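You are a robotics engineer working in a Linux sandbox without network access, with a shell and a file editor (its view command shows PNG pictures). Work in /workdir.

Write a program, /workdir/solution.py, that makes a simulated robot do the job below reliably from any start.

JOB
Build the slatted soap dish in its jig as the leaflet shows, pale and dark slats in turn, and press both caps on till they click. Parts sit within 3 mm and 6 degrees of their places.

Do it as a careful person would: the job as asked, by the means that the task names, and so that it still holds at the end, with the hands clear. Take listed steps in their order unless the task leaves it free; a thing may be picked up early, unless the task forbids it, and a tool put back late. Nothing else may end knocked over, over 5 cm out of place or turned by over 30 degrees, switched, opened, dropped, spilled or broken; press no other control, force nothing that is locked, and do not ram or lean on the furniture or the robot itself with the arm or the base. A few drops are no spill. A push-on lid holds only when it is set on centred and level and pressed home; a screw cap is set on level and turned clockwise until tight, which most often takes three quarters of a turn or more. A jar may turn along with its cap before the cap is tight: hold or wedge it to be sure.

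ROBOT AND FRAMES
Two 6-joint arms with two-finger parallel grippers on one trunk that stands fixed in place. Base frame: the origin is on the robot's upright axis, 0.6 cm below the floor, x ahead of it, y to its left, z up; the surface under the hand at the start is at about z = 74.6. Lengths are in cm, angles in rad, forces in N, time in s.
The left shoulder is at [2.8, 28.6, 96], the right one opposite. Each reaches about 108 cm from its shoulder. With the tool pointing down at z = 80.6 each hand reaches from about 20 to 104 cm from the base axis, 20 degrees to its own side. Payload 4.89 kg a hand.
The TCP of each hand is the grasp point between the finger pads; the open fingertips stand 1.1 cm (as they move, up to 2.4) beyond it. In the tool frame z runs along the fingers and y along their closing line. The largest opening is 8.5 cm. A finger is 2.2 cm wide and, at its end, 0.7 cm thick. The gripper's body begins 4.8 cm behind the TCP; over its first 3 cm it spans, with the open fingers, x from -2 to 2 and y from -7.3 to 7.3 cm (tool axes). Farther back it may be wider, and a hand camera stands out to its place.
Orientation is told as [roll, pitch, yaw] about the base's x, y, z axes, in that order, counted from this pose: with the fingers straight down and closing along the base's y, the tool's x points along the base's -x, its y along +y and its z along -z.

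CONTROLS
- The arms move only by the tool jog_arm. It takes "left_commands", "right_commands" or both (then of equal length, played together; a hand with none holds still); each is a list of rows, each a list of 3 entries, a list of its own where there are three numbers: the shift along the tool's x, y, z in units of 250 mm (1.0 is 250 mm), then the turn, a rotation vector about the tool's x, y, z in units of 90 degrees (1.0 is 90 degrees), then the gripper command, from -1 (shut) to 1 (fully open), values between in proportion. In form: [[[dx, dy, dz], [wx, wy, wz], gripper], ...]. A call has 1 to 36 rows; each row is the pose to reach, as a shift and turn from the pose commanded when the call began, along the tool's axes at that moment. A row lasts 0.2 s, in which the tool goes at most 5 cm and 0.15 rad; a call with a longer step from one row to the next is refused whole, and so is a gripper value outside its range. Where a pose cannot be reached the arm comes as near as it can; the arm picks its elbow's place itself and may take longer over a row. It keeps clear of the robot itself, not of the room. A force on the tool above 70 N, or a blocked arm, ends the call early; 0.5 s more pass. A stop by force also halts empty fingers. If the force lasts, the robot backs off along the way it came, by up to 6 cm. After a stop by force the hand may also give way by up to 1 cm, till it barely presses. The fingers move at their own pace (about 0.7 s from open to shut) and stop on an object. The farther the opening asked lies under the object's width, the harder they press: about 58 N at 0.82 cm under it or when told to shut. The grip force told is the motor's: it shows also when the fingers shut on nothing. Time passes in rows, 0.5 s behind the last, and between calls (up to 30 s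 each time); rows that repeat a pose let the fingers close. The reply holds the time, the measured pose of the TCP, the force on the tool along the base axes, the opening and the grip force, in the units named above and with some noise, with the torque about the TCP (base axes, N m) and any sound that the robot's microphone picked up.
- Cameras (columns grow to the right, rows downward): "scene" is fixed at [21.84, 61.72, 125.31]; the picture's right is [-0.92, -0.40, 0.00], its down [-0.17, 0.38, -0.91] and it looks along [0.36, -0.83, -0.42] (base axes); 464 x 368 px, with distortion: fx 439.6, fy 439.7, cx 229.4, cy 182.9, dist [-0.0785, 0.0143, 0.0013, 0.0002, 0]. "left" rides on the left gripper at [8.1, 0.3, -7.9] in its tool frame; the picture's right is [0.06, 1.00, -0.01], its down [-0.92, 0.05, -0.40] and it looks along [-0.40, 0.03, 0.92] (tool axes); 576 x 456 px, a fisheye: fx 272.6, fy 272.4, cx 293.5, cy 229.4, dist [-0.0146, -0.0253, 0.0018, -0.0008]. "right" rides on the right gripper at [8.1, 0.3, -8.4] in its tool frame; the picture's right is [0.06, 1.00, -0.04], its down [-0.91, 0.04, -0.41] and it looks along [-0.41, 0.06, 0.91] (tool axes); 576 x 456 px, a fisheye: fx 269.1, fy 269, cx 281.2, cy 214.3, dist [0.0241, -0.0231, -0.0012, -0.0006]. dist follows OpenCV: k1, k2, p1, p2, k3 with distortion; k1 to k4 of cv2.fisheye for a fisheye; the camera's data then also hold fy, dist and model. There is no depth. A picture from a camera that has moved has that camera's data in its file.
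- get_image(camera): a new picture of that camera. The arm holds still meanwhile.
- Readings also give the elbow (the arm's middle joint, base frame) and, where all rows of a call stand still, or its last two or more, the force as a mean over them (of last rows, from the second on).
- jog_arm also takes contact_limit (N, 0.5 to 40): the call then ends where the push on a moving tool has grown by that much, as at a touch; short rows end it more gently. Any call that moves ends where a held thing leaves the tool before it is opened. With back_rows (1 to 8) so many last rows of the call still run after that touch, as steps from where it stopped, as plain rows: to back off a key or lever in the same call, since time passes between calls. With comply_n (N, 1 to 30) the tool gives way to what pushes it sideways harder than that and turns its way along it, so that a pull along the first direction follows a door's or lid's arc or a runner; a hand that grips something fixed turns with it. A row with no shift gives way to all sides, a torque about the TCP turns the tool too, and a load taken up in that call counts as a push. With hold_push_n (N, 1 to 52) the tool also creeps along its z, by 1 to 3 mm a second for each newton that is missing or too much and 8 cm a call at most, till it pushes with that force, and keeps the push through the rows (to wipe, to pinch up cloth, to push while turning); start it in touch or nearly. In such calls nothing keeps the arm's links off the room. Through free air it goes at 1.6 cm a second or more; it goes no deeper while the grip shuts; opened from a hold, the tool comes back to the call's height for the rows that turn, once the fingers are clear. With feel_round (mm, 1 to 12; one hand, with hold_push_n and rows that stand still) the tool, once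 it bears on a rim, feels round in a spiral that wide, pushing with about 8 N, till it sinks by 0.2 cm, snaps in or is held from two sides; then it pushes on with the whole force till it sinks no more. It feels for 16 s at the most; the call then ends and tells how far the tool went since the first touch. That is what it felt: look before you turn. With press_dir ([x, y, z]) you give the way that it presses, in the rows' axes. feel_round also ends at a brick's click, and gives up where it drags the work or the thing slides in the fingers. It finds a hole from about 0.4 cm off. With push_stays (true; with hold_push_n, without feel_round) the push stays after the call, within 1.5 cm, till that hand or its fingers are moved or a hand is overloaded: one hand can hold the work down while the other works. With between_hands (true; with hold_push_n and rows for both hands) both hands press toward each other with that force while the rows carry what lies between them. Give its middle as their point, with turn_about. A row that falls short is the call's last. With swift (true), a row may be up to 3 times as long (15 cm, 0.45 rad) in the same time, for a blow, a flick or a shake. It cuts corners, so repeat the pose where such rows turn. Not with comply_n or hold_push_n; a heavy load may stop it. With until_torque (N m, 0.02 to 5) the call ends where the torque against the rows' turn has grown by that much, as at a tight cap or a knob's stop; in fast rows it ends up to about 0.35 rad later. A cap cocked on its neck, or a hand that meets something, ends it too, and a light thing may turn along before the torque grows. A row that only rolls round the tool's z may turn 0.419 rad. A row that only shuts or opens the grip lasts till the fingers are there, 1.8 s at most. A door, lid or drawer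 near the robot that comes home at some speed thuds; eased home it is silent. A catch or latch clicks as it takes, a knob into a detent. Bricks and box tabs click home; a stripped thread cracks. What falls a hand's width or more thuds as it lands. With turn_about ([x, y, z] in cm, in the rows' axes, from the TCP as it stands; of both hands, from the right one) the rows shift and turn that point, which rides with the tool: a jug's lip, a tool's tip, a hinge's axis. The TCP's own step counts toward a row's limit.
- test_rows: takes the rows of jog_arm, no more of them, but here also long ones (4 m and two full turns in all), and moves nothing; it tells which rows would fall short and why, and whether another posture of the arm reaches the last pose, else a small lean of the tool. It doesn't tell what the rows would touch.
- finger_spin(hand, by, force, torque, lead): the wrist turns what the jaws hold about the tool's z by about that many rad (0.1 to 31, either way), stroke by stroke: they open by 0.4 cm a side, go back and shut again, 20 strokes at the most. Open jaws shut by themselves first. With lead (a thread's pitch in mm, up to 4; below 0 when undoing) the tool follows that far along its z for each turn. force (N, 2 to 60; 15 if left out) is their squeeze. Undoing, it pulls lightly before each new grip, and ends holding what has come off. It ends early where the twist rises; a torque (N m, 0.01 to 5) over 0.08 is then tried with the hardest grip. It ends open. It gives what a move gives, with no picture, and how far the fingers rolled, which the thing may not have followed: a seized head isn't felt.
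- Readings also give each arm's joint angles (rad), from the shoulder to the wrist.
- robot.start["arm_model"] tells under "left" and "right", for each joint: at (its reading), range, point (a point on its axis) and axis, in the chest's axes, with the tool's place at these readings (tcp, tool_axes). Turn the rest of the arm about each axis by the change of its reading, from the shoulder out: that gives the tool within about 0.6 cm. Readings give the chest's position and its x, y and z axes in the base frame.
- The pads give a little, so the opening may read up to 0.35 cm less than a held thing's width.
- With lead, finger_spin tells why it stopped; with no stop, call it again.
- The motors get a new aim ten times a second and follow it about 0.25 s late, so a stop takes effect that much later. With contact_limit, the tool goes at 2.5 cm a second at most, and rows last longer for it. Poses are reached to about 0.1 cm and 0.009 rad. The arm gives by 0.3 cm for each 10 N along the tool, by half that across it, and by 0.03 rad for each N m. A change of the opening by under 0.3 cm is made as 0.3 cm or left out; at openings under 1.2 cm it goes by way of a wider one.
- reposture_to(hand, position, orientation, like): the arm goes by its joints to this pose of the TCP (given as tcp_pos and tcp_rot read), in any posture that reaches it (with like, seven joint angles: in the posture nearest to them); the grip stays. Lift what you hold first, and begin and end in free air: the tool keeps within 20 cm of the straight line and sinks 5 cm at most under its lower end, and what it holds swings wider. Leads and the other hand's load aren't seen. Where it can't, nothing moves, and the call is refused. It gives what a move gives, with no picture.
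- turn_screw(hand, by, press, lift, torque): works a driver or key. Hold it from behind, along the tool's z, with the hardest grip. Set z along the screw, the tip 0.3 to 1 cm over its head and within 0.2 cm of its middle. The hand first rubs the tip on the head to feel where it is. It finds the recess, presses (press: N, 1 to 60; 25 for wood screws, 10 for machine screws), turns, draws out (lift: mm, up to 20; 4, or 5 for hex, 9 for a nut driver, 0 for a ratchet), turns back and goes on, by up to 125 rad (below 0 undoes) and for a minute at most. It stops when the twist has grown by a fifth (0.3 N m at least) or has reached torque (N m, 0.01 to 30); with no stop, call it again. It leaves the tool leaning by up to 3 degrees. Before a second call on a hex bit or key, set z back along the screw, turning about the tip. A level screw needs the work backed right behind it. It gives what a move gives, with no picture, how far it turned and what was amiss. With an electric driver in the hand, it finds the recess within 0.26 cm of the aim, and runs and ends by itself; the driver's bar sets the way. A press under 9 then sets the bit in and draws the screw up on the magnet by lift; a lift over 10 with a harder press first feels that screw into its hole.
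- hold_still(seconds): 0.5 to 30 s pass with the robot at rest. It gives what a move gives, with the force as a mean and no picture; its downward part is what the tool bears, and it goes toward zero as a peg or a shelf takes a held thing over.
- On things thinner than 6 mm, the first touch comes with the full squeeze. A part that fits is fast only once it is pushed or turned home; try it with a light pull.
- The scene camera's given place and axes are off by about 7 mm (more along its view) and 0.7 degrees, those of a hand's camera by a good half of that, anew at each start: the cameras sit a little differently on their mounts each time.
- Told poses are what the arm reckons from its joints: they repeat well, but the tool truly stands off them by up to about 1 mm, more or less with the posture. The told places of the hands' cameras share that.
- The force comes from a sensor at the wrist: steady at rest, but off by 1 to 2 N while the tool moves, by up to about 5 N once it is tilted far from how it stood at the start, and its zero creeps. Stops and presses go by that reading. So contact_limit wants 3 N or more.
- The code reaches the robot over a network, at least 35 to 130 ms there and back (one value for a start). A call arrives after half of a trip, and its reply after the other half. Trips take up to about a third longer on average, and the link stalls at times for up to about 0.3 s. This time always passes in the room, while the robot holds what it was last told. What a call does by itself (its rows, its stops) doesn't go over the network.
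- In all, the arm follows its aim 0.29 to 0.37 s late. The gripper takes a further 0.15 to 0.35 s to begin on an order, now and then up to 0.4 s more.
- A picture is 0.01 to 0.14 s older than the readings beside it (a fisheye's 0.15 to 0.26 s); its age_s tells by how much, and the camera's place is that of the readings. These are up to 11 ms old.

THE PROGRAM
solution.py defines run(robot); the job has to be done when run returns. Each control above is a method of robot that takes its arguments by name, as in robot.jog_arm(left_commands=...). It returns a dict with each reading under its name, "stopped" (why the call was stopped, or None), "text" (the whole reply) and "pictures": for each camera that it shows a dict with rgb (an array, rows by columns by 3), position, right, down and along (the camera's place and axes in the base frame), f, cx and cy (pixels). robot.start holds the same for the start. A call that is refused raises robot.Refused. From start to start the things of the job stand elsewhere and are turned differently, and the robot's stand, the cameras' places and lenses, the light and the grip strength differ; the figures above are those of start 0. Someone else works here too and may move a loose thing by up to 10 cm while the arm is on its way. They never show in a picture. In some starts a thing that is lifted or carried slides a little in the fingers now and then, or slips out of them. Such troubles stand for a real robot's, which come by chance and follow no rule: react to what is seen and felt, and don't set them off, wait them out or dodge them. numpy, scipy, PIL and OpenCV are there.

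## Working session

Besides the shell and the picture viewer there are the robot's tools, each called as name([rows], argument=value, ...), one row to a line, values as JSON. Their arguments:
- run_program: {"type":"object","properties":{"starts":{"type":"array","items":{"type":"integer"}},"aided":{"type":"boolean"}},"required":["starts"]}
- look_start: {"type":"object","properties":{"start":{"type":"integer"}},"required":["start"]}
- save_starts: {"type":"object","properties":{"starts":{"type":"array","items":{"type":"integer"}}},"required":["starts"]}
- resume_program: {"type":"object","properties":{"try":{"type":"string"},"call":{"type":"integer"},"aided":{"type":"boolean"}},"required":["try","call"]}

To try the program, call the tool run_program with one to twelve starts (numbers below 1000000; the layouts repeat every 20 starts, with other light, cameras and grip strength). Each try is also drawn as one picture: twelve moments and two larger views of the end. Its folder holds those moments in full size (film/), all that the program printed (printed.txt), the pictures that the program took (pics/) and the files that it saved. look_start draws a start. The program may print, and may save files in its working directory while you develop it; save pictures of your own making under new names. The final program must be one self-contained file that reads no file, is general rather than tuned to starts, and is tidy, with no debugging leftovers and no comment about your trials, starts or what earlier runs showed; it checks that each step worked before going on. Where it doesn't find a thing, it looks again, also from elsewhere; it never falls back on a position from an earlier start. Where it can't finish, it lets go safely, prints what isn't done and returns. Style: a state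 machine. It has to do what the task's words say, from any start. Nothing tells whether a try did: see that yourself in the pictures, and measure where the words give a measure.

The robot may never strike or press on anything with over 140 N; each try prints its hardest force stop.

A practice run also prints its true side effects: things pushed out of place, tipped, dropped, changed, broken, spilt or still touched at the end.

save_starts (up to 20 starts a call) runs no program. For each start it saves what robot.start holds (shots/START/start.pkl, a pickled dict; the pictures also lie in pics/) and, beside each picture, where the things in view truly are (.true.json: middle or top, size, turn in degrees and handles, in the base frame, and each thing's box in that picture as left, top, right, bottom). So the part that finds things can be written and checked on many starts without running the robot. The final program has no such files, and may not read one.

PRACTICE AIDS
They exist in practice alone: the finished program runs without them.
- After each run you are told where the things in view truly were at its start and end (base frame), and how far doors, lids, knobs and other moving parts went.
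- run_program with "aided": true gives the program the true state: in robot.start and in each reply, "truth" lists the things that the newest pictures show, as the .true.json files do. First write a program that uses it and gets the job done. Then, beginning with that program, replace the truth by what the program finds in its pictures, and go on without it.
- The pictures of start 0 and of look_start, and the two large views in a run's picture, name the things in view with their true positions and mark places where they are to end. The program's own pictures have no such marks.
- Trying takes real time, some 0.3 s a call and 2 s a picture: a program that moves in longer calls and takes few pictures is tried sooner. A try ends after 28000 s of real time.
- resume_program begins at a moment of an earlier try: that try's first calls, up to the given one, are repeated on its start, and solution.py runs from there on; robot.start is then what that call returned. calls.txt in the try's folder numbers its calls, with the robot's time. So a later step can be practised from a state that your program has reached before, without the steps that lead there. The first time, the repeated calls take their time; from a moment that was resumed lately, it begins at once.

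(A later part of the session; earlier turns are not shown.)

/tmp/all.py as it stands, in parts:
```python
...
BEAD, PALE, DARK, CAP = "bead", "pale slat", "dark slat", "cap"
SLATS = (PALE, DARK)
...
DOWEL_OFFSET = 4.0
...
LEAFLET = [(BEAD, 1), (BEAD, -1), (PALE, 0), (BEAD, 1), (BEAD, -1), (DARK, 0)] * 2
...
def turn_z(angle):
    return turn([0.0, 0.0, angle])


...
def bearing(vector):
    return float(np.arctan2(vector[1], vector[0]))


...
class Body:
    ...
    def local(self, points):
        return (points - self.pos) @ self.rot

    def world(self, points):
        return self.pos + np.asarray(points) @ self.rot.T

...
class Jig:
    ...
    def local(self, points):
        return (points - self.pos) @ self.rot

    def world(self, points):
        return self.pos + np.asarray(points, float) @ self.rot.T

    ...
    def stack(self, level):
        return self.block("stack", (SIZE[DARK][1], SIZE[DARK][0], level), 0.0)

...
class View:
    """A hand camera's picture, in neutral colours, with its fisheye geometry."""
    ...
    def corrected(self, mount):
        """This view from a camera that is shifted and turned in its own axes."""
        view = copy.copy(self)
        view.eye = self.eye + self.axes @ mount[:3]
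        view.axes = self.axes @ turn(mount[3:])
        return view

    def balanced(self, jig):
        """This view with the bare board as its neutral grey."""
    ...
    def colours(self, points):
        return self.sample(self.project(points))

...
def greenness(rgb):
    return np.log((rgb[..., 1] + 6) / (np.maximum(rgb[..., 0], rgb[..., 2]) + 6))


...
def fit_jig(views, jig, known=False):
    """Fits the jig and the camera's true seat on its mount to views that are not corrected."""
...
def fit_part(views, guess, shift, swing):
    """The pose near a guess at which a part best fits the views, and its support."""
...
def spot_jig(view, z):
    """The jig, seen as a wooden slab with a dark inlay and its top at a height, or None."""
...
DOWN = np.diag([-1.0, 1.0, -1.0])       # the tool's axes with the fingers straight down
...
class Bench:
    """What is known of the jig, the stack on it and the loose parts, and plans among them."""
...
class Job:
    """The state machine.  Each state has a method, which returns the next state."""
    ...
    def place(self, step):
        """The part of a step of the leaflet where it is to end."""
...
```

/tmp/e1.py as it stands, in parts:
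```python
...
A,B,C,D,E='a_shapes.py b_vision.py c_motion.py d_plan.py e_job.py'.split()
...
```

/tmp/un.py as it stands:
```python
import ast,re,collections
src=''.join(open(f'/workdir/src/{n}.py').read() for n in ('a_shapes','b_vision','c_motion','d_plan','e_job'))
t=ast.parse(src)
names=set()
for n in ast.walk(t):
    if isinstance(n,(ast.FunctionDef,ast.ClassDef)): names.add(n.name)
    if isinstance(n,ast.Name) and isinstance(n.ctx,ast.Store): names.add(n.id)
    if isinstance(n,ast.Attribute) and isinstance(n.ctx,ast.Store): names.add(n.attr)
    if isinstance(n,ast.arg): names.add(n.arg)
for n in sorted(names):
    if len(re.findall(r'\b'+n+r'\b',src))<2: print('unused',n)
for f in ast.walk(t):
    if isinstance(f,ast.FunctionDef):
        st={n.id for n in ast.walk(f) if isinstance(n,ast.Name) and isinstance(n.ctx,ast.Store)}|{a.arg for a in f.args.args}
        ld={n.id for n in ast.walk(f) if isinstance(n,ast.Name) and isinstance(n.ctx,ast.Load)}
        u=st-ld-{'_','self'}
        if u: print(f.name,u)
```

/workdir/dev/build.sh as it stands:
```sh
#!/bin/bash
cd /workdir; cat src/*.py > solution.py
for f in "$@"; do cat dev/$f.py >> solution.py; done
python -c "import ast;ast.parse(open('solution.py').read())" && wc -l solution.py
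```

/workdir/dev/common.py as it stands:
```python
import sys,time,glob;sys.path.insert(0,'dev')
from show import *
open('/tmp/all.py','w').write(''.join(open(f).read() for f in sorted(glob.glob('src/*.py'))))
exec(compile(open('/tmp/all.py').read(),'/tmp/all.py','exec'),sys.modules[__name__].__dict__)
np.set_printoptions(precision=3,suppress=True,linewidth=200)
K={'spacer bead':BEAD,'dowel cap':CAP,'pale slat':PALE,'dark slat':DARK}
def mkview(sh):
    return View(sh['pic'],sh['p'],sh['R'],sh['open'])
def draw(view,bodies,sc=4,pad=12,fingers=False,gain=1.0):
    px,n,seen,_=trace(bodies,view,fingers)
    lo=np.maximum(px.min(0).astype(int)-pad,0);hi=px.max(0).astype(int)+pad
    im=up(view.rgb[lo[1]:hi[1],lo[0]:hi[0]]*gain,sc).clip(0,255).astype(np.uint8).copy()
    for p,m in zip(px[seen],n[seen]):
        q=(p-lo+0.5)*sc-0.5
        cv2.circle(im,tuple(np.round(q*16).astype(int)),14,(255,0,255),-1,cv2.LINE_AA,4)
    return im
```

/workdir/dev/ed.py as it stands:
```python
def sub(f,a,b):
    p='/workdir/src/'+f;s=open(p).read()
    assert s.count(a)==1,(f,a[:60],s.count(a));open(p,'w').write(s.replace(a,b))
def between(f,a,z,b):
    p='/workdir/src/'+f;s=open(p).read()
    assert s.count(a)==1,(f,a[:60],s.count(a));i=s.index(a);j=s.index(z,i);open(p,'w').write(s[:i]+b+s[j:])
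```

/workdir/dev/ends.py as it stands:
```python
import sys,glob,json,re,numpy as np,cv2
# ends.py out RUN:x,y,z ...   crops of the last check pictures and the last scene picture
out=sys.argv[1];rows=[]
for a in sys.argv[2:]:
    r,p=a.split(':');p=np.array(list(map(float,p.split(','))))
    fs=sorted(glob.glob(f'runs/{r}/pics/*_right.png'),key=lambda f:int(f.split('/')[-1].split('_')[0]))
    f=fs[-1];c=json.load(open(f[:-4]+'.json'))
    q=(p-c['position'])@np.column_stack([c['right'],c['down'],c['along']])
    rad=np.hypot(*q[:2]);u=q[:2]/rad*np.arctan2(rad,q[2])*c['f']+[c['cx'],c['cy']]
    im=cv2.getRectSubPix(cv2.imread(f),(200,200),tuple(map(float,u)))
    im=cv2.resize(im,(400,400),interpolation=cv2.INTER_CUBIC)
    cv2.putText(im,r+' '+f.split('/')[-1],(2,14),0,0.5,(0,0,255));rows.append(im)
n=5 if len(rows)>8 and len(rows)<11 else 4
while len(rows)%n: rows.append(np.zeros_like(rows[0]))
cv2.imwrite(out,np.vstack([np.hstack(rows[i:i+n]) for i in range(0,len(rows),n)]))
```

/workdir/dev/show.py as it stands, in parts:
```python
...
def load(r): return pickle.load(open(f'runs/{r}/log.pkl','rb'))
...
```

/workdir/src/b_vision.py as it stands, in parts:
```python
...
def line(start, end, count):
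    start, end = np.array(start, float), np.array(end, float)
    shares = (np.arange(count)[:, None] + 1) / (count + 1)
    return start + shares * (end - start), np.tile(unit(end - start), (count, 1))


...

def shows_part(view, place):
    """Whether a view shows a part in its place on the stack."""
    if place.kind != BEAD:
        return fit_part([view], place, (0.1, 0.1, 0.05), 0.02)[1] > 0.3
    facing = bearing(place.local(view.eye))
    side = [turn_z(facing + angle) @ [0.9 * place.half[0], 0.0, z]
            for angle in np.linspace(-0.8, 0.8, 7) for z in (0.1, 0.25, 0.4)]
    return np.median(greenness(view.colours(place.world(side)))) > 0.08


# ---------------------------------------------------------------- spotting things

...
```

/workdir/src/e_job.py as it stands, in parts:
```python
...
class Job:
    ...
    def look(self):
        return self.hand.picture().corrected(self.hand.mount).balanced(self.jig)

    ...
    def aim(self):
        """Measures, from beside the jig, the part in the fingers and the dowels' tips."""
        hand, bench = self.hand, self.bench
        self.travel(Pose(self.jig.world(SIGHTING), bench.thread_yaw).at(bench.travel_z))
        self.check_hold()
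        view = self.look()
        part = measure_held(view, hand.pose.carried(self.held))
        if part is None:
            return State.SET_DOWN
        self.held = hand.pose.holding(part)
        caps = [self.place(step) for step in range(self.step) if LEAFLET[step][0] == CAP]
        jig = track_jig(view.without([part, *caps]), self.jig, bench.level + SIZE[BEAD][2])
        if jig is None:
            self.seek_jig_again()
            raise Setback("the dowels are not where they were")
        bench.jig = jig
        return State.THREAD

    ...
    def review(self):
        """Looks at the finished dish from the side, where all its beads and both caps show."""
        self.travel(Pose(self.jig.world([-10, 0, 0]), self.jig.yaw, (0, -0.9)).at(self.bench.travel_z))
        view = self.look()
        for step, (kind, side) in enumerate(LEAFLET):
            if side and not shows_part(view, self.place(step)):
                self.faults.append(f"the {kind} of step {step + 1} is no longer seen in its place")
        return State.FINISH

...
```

View /workdir/v/ends16.png

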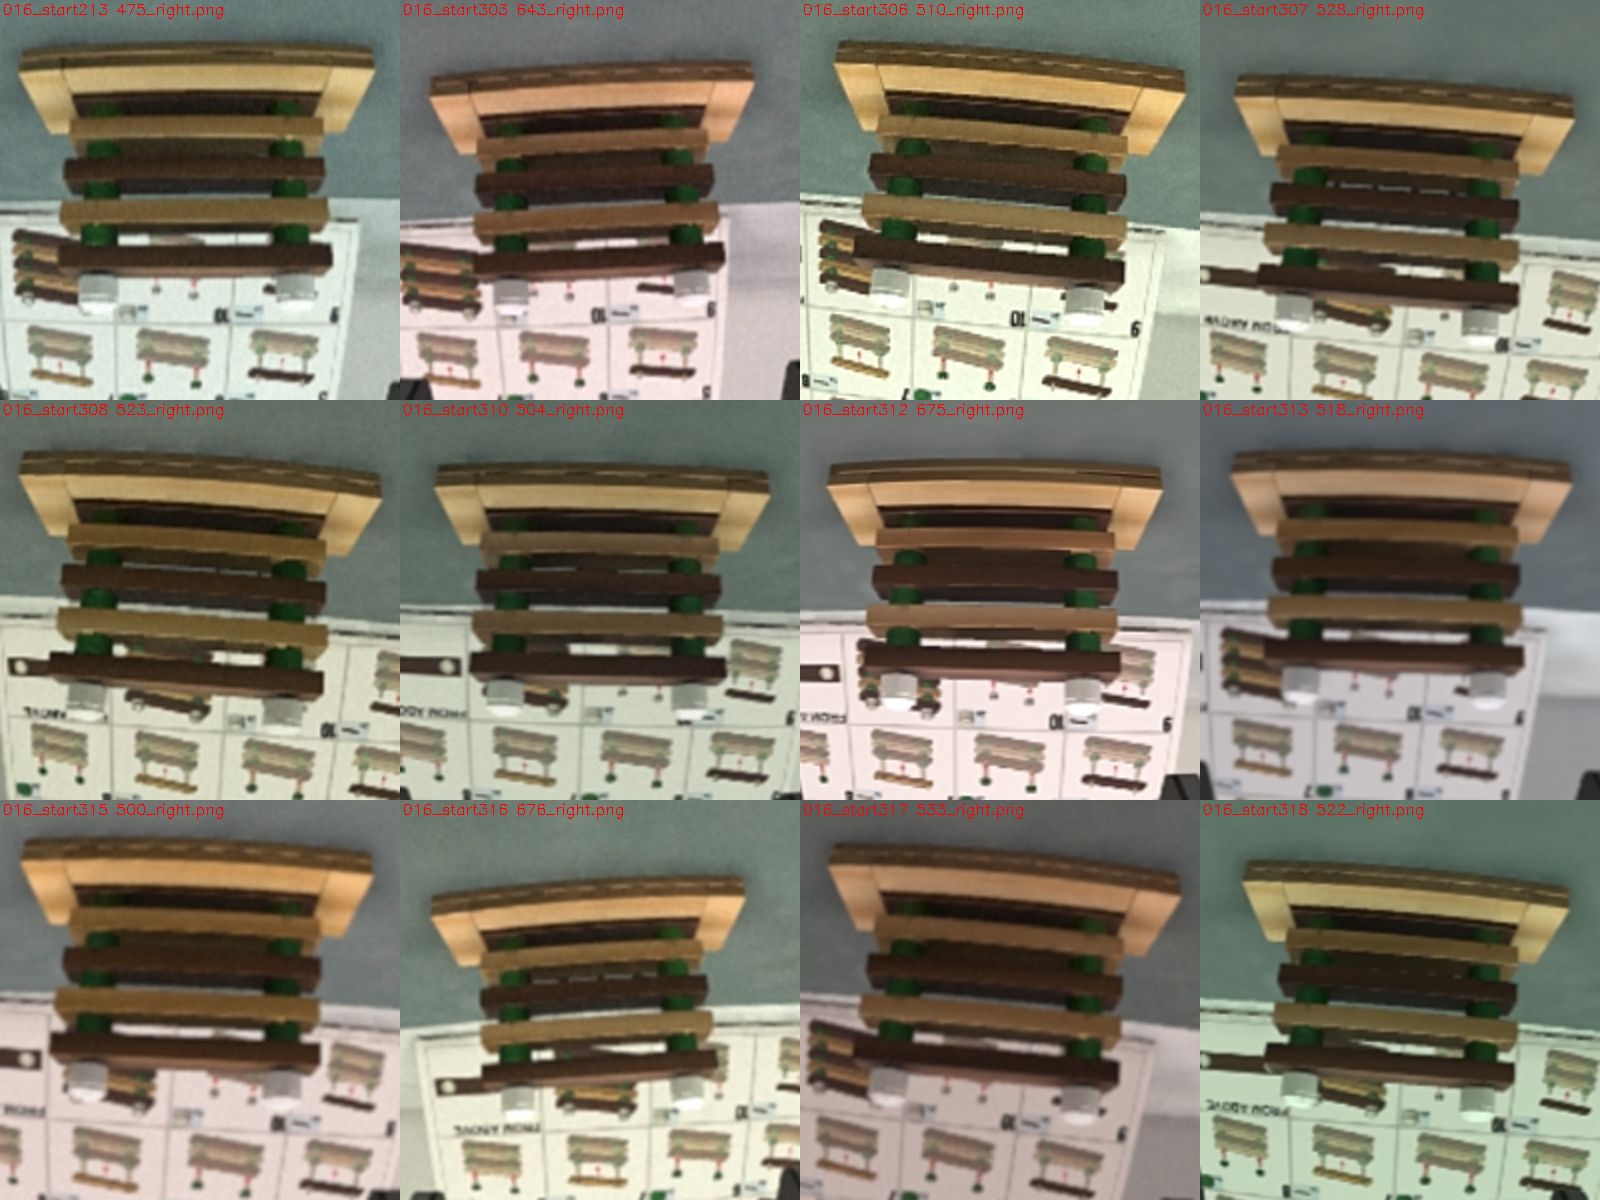

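```bash
cd /workdir; ls runs/016_start316/pics/*.png | wc -l; grep -c get_image runs/016_start316/calls.txt; ls runs/016_start316/pics/*.png | sed 's/.*\///' | tr '\n' ' '; cat runs/016_start316/pics/676_right.json; echo; tail -120 runs/016_start316/calls.txt | awk '{printf "%s:%s:%s ", $1,$2,substr($4,1,1)}'
```

```text
131
128
000_left.png 000_right.png 000_scene.png 003_right.png 006_right.png 008_right.png 010_right.png 013_right.png 015_right.png 018_right.png 020_right.png 024_right.png 026_right.png 029_right.png 031_right.png 034_right.png 036_right.png 039_right.png 041_right.png 044_right.png 046_right.png 050_right.png 052_right.png 056_right.png 066_right.png 079_right.png 082_right.png 084_right.png 088_right.png 098_right.png 109_right.png 111_right.png 113_right.png 117_right.png 127_right.png 138_right.png 141_right.png 143_right.png 146_right.png 163_right.png 165_right.png 168_right.png 177_right.png 187_right.png 189_right.png 192_right.png 195_right.png 208_right.png 211_right.png 214_right.png 224_right.png 234_right.png 236_right.png 238_right.png 241_right.png 256_right.png 258_right.png 261_right.png 270_right.png 279_right.png 281_right.png 285_right.png 288_right.png 301_right.png 303_right.png 306_right.png 316_right.png 325_right.png 328_right.png 330_right.png 333_right.png 347_right.png 349_right.png 352_right.png 361_right.png 372_right.png 374_right.png 376_right.png 379_right.png 389_right.png 398_right.png 402_left.png 404_left.png 406_left.png 408_left.png 410_left.png 413_left.png 427_right.png 429_right.png 432_right.png 441_right.png 451_right.png 454_left.png 456_left.png 459_left.png 473_right.png 475_right.png 478_right.png 489_right.png 498_right.png 500_right.png 502_right.png 506_right.png 518_right.png 527_right.png 529_right.png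 531_right.png 534_right.png 548_right.png 550_right.png 553_right.png 562_right.png 589_right.png 591_right.png 593_right.png 596_right.png 611_right.png 613_right.png 616_right.png 621_right.png 623_right.png 625_right.png 627_right.png 629_right.png 631_right.png 633_right.png 636_right.png 639_right.png 648_right.png 674_right.png 676_right.png {"position": [61.93, -14.98, 87.9], "right": [0.0238, 0.9982, 0.0551], "down": [0.1479, -0.058, 0.9874], "along": [0.9887, -0.0153, -0.149], "f": 260.8, "cx": 296.4, "cy": 228.5, "fy": 260.7, "dist": [0.0127, -0.0205, 0.0015, -0.0003], "model": "fisheye", "age_s": 0.234}
501:906.3:j 502:908.4:j 503:909.7:j 504:913.0:j 505:914.3:j 506:915.6:j 507:917.5:j 508:921.0:j 509:921.1:g 510:923.3:j 511:924.6:j 512:925.9:j 513:928.8:j 514:930.7:j 515:932.0:j 516:934.1:j 517:935.6:j 518:937.3:j 519:938.6:j 520:939.9:j 521:941.4:j 522:943.5:j 523:944.6:j 524:945.7:j 525:946.8:j 526:947.9:j 527:949.0:j 528:950.0:j 529:951.1:j 530:952.3:j 531:953.4:j 532:954.6:j 533:955.9:j 534:958.2:j 535:958.3:g 536:960.7:j 537:960.9:g 538:962.6:j 539:962.7:g 540:965.9:j 541:967.4:j 542:967.5:g 543:968.9:j 544:971.0:j 545:972.3:j 546:975.6:j 547:976.9:j 548:978.2:j 549:979.4:j 550:981.3:j 551:985.5:j 552:989.2:j 553:990.9:j 554:992.8:j 555:996.9:j 556:997.0:g 557:998.7:j 558:998.8:g 559:1001.5:j 560:1003.0:j 561:1003.1:g 562:1004.5:j 563:1006.6:j 564:1008.5:j 565:1012.0:j 566:1012.1:g 567:1014.9:j 568:1015.0:g 569:1017.1:j 570:1017.2:g 571:1019.8:j 572:1019.9:g 573:1022.6:j 574:1022.7:g 575:1025.0:j 576:1025.1:g 577:1029.1:j 578:1029.2:g 579:1030.9:j 580:1031.0:g 581:1033.8:j 582:1035.3:j 583:1035.4:g 584:1036.8:j 585:1038.9:j 586:1040.3:j 587:1043.6:j 588:1044.9:j 589:1046.2:j 590:1048.0:j 591:1051.3:j 592:1051.4:g 593:1054.0:j 594:1055.3:j 595:1056.6:j 596:1059.0:j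 597:1061.3:j 598:1063.0:j 599:1064.5:j 600:1066.4:j 601:1067.7:j 602:1069.0:j 603:1070.5:j 604:1072.4:j 605:1073.5:j 606:1074.5:j 607:1075.6:j 608:1076.7:j 609:1077.8:j 610:1079.0:j 611:1080.1:j 612:1081.2:j 613:1082.3:j 614:1083.4:j 615:1084.9:j 616:1087.2:j 617:1087.3:g 618:1090.8:j 619:1090.9:g 620:1094.5:j 
```

```bash
cd /workdir; python - <<'E'
import cv2,numpy as np,json
L=[]
for n in (591,593,596,611,613,616,634-1,636,639):
    f=f'runs/016_start316/pics/{n}_right'
    im=cv2.imread(f+'.png');c=json.load(open(f+'.json'));cv2.putText(im,f"{n} {c['position']}",(2,14),0,.5,(0,0,255));L.append(im)
cv2.imwrite('v/x.png',np.vstack([np.hstack(L[i:i+3]) for i in (0,3,6)]))
E
```

```text
(no output)
```

View /workdir/v/x.png

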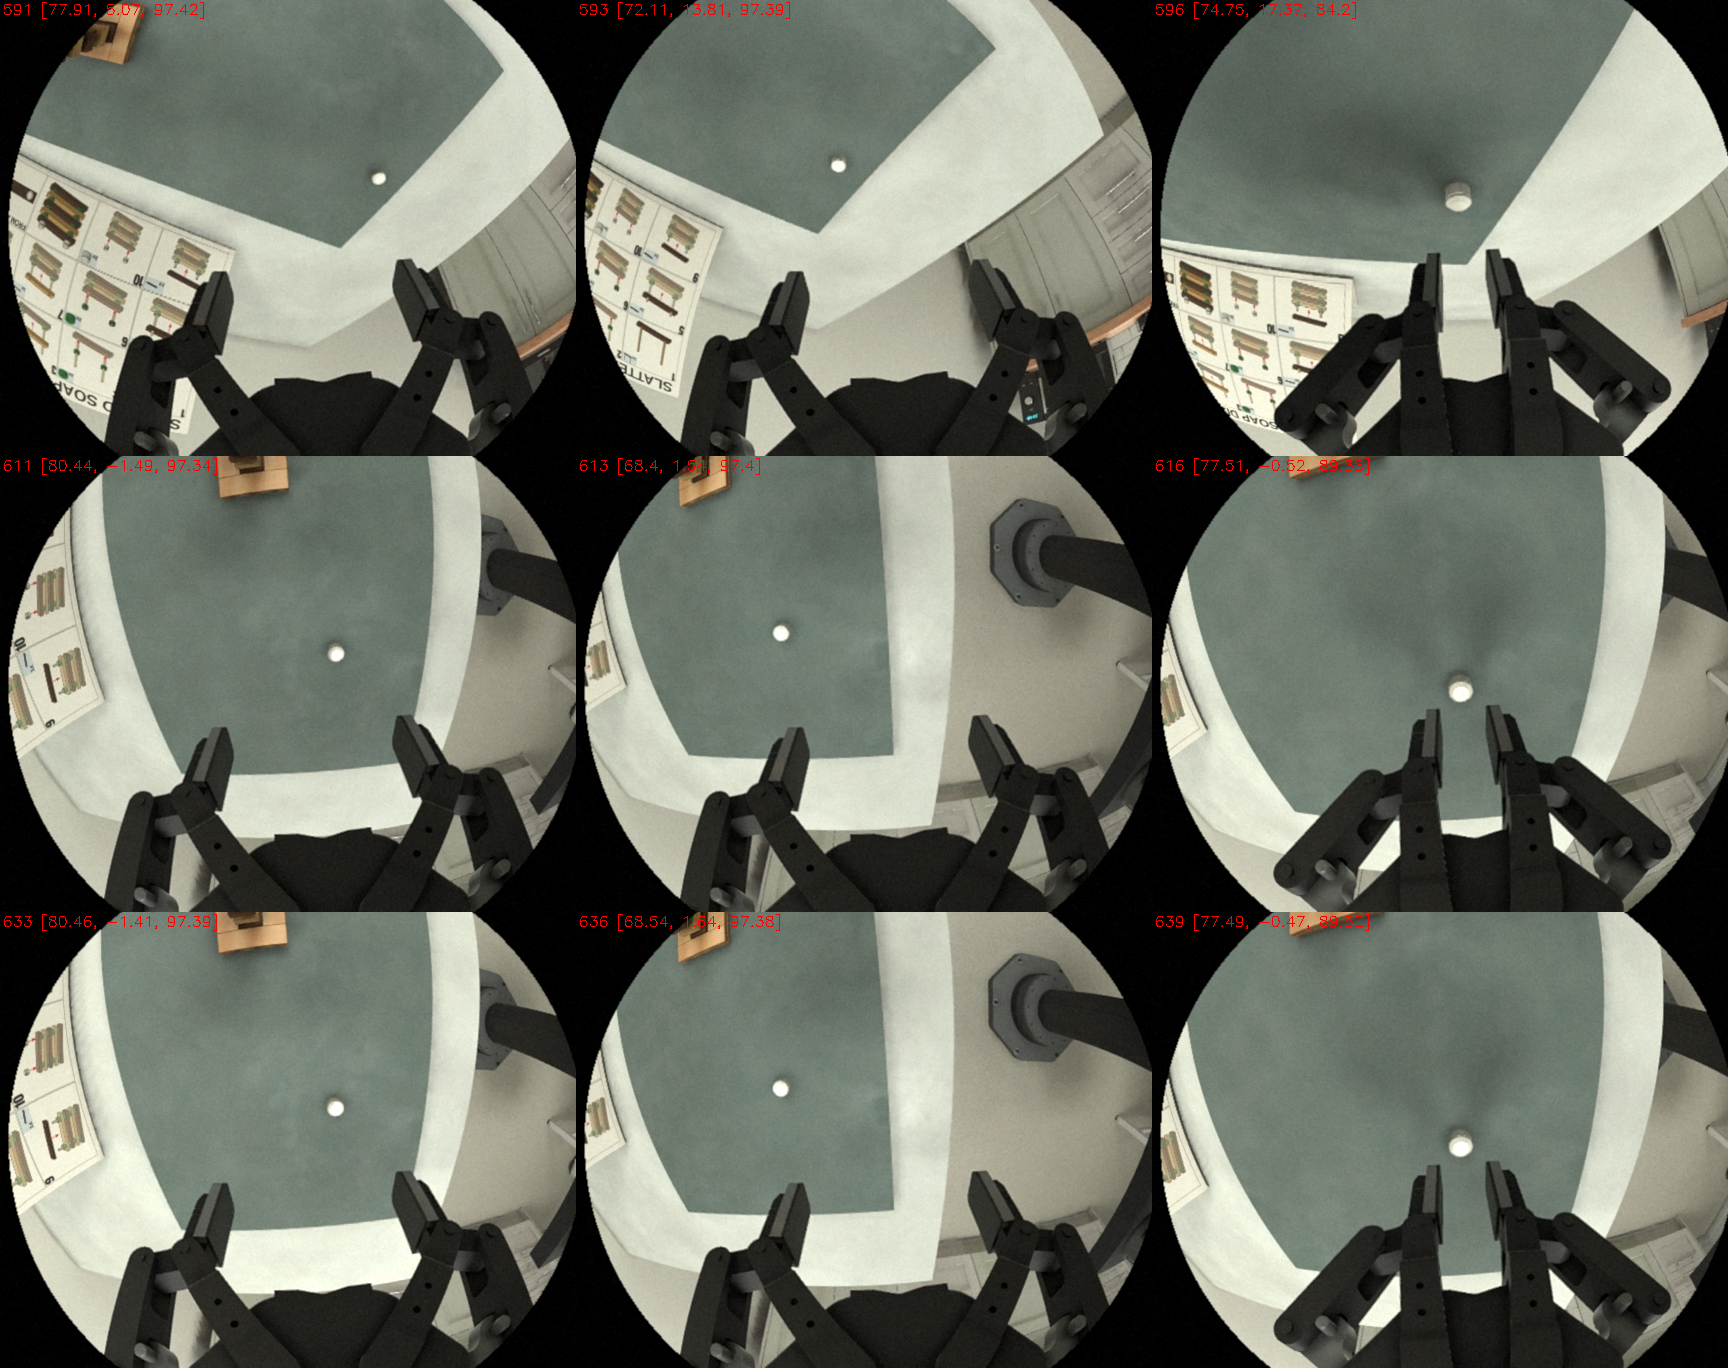

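```bash
cd /workdir; cat > dev/t29.py <<'E'
from replay import *
import glob,json
def views(run):
    fs=sorted(glob.glob(f'runs/{run}/pics/*_right.png'));out=[]
    for f in fs[:13]+fs[-1:]:
        c=json.load(open(f[:-4]+'.json'));c['rgb']=cv2.imread(f)[...,::-1];A=np.column_stack([c['right'],c['down'],c['along']])
        if f==fs[0]: rel=DOWN.T@A;continue
        R=A@rel.T;out.append(View(c,c['position']-R@[8.1,0,-8.1],R,8.5))
    return out
def test(r):
    V=views(f'016_start{r}');C=V[:-1]
    j=max((fit_jig(C[:4],spot_jig(C[3],76.75+z)) for z in(-1.5,-.3,.9)),key=lambda f:f[2])[0];j,m,s=fit_jig(C,j)
    v=V[-1].corrected(m).balanced(j)
    job=Job.__new__(Job);job.bench=Bench(j,None);P=[job.place(k) for k in range(14)]
    pickle.dump((v,j,P),open(f'/tmp/rev{r}.pkl','wb'))
    return r,round(s,2)
from multiprocessing import Pool
with Pool(2) as P: print(P.map(test,[213,303,306,307,308,310,312,313,315,316,317,318]))
E
python dev/t29.py; cat > dev/t30.py <<'E'
from replay import *
for r in [213,303,306,307,308,310,312,313,315,316,317,318]:
    v,j,P=pickle.load(open(f'/tmp/rev{r}.pkl','rb'))
    def g(place):
        facing=bearing(place.local(v.eye))
        side=[[turn_z(facing+a)@[.9*place.half[0],0,z] for a in np.linspace(-.8,.8,7)] for z in(-.4,-.2,0,.2)]
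        return np.median(greenness(v.colours(place.world(side))),1).max()
    def w(p):
        s=np.sign(p.local(v.eye)[1]);return np.median(v.colours(p.world([[x,s*p.half[1],0] for x in np.linspace(-4,4,9)]))[:,1])
    B=[p for p in P if p.kind==BEAD]
    print(r,np.round([g(p) for p in B],2),'empty',round(max(g(replace(p,pos=np.array([*j.pos[:2],p.pos[2]]))) for p in B),2),np.round([w(p) for p in P if p.kind in SLATS]),np.round([fit_part([v],p,(.1,.1,.05),.02)[1] for p in P if p.kind==CAP],2))
E
python dev/t30.py
```

```text
[(213, 0.82), (303, 0.83), (306, 0.83), (307, 0.85), (308, 0.86), (310, 0.78), (312, 0.84), (313, 0.81), (315, 0.81), (316, 0.81), (317, 0.75), (318, 0.86)]
213 [0.26 0.25 0.48 0.54 0.59 0.61 0.56 0.6 ] empty -0.03 [87. 42. 87. 42.] [0.68 0.84]
303 [0.35 0.28 0.53 0.5  0.61 0.56 0.59 0.5 ] empty -0.08 [79. 38. 77. 37.] [0.77 0.82]
306 [0.26 0.18 0.42 0.45 0.55 0.54 0.55 0.55] empty -0.1 [101.  47. 116.  41.] [0.71 0.68]
307 [0.33 0.25 0.56 0.58 0.59 0.58 0.54 0.56] empty -0.1 [68. 33. 82. 39.] [0.78 0.75]
308 [0.29 0.21 0.54 0.57 0.69 0.65 0.6  0.6 ] empty -0.09 [74. 35. 89. 41.] [0.67 0.72]
310 [0.28 0.2  0.46 0.36 0.52 0.49 0.4  0.44] empty -0.11 [75. 35. 69. 34.] [0.78 0.8 ]
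312 [0.29 0.18 0.45 0.45 0.5  0.5  0.46 0.45] empty -0.07 [ 77.  37. 100.  42.] [0.7  0.72]
313 [0.29 0.27 0.42 0.39 0.52 0.51 0.43 0.49] empty -0.1 [67. 32. 78. 34.] [0.7  0.73]
315 [0.2  0.17 0.48 0.5  0.54 0.61 0.5  0.51] empty -0.09 [80. 36. 78. 39.] [0.76 0.81]
316 [0.3  0.21 0.51 0.5  0.45 0.54 0.49 0.54] empty -0.11 [ 95.  36. 109.  45.] [0.67 0.79]
317 [0.29 0.24 0.46 0.46 0.58 0.54 0.52 0.53] empty -0.07 [75. 31. 75. 28.] [0.79 0.76]
318 [0.29 0.31 0.5  0.53 0.58 0.54 0.55 0.51] empty -0.06 [67. 29. 85. 38.] [0.79 0.65]
```

```bash
cd /workdir; cat > /tmp/e.py <<'E'
import sys;sys.path.insert(0,'dev')
from ed import *
between('b_vision.py','def shows_part(view, place):','# ---------------------------------------------------------------- spotting things','''def bead_greenness(view, place, heights):
    """How green the near side of a bead's place looks, at some heights over its middle."""
    facing = bearing(place.local(view.eye))
    side = [turn_z(facing + angle) @ [0.9 * place.half[0], 0.0, z]
            for angle in np.linspace(-0.8, 0.8, 7) for z in heights]
    return np.median(greenness(view.colours(place.world(side))))


def shows_part(view, place):
    """Whether a view shows a part in its place on top of the stack."""
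    if place.kind == BEAD:
        return bead_greenness(view, place, (0.1, 0.25, 0.4)) > 0.08
    return fit_part([view], place, (0.1, 0.1, 0.05), 0.02)[1] > 0.3


def flaws(view, places):
    """Yields what a view from the side shows to be amiss in the finished dish."""
    lights = {PALE: [], DARK: []}
    for step, place in enumerate(places, 1):
        if place.kind in SLATS:
            near = np.sign(place.local(view.eye)[1]) * place.half[1]
            side = place.world(line((-DOWEL_OFFSET, near, 0), (DOWEL_OFFSET, near, 0), 9)[0])
            lights[place.kind].append(np.median(view.colours(side)[:, 1]))
        elif place.kind == CAP:
            if not shows_part(view, place):
                yield f"the cap of step {step} is not seen on its dowel"
        elif max(bead_greenness(view, place, [z]) for z in (-0.4, -0.2, 0.0, 0.2)) < 0.06:
            yield f"the bead of step {step} is not seen between its slats"
    if min(lights[PALE]) < 1.2 * max(lights[DARK]):
        yield "the slats do not look pale and dark in turn"


''')
sub('e_job.py','''        view = self.look()
        for step, (kind, side) in enumerate(LEAFLET):
            if side and not shows_part(view, self.place(step)):
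                self.faults.append(f"the {kind} of step {step + 1} is no longer seen in its place")
''','''        self.faults += flaws(self.look(), [self.place(step) for step in range(len(LEAFLET))])
''')
sub('e_job.py','where all its beads and both caps show','where all its parts show')
E
python /tmp/e.py; dev/build.sh; cat > dev/t30.py <<'E'
from replay import *
for r in [213,303,306,307,308,310,312,313,315,316,317,318]:
    v,j,P=pickle.load(open(f'/tmp/rev{r}.pkl','rb'))
    Q=list(P);Q[3]=replace(P[3],pos=np.array([*j.pos[:2],P[3].pos[2]]));Q[2]=replace(P[2],kind=DARK);Q[5]=replace(P[5],kind=PALE)
    Q[13]=replace(P[13],pos=np.array([*j.pos[:2],P[13].pos[2]]))
    print(r,list(flaws(v,P)),'| wrong on purpose:',[f[:18] for f in flaws(v,Q)])
E
python dev/t30.py
```

```text
1785 solution.py
213 [] | wrong on purpose: ['the bead of step 4', 'the cap of step 14', 'the slats do not l']
303 [] | wrong on purpose: ['the bead of step 4', 'the cap of step 14', 'the slats do not l']
306 [] | wrong on purpose: ['the bead of step 4', 'the slats do not l']
307 [] | wrong on purpose: ['the bead of step 4', 'the slats do not l']
308 [] | wrong on purpose: ['the bead of step 4', 'the slats do not l']
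310 [] | wrong on purpose: ['the bead of step 4', 'the slats do not l']
312 [] | wrong on purpose: ['the bead of step 4', 'the cap of step 14', 'the slats do not l']
313 [] | wrong on purpose: ['the bead of step 4', 'the slats do not l']
315 [] | wrong on purpose: ['the bead of step 4', 'the cap of step 14', 'the slats do not l']
316 [] | wrong on purpose: ['the bead of step 4', 'the slats do not l']
317 [] | wrong on purpose: ['the bead of step 4', 'the cap of step 14', 'the slats do not l']
318 [] | wrong on purpose: ['the bead of step 4', 'the slats do not l']
```

```bash
cd /workdir; cat > /tmp/e.py <<'E'
import sys;sys.path.insert(0,'dev')
from ed import *
sub('b_vision.py','''        elif place.kind == CAP:
            if not shows_part(view, place):
                yield f"the cap of step {step} is not seen on its dowel"
        elif max(bead_greenness(view, place, [z]) for z in (-0.4, -0.2, 0.0, 0.2)) < 0.06:
            yield f"the bead of step {step} is not seen between its slats"
''','''        elif place.kind == BEAD:
            if max(bead_greenness(view, place, [z]) for z in (-0.4, -0.2, 0.0, 0.2)) < 0.06:
                yield f"the bead of step {step} is not seen between its slats"
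''')
sub('b_vision.py','to be amiss in the finished dish','to be amiss with the beads and slats')
sub('e_job.py','where all its parts show','where all its beads and slats show')
E
python /tmp/e.py; dev/build.sh; python dev/t30.py | head -3; python /tmp/un.py; awk 'length>110' solution.py; grep -nE "open\(|pickle|truth|import " solution.py; grep -nE "#" solution.py | grep -v -- "-----" | sed 's/.*#/#/' | tr '\n' ' ' | cut -c1-3000; md5sum solution.py
```

```text
1783 solution.py
213 [] | wrong on purpose: ['the bead of step 4', 'the slats do not l']
303 [] | wrong on purpose: ['the bead of step 4', 'the slats do not l']
306 [] | wrong on purpose: ['the bead of step 4', 'the slats do not l']
9:import copy
10:import functools
11:import itertools
12:from dataclasses import dataclass, replace
13:from enum import Enum, auto
15:import cv2
16:import numpy as np
17:from scipy.spatial.transform import Rotation
# Nominal sizes.  The kit's own scale is measured on the jig. # top of the dowelled slat over the board # with their chamfers # The leaflet: each step's part and its dowel (0 for both). # the dowels' play: x and y of each # edge cues: the colour that ends at an edge # An outline is a list of edges, each (points, tangents, which are visible, cue). # The number of its points depends neither on the body's pose nor on its scale. # a narrow face is uppermost # Its distance hardly shows; where it seems nearer to the camera's side, it has slid down. # the leaflet's pictures # the tool's axes with the fingers straight down # about where a hand's camera sits # cm for each N along the tool # for the left hand # between the fingertips and what a part lies on # from here the hand looks once more at a part before it takes it # the most that the tool may pitch toward and away from its camera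 # pitch the tool till the top is up # upside down: lay it on its side first # roll the tool till it topples # places where an attempt came to nothing # as the task tells it; only the first looks rest on it # for one step of the leaflet # Places of the TCP from which the jig is sought. # From here, beside the dowels' tips, both are in view while a part is held. # Calibration poses: the TCP from the middle between the dowels' tips, yaw and lean. # Places in the jig's frame that are looked at for parts, with the tool's yaw: first the board, # then the jig's far side and the table about the board. # the hand at work; the other one is parked # of the leaflet # the grasp or shove under way # the part in the fingers, in the tool's frame # a setback, a refused call or a fit that broke down 
ca384d2df35cd5fc61166b3ca487af7c  solution.py
```

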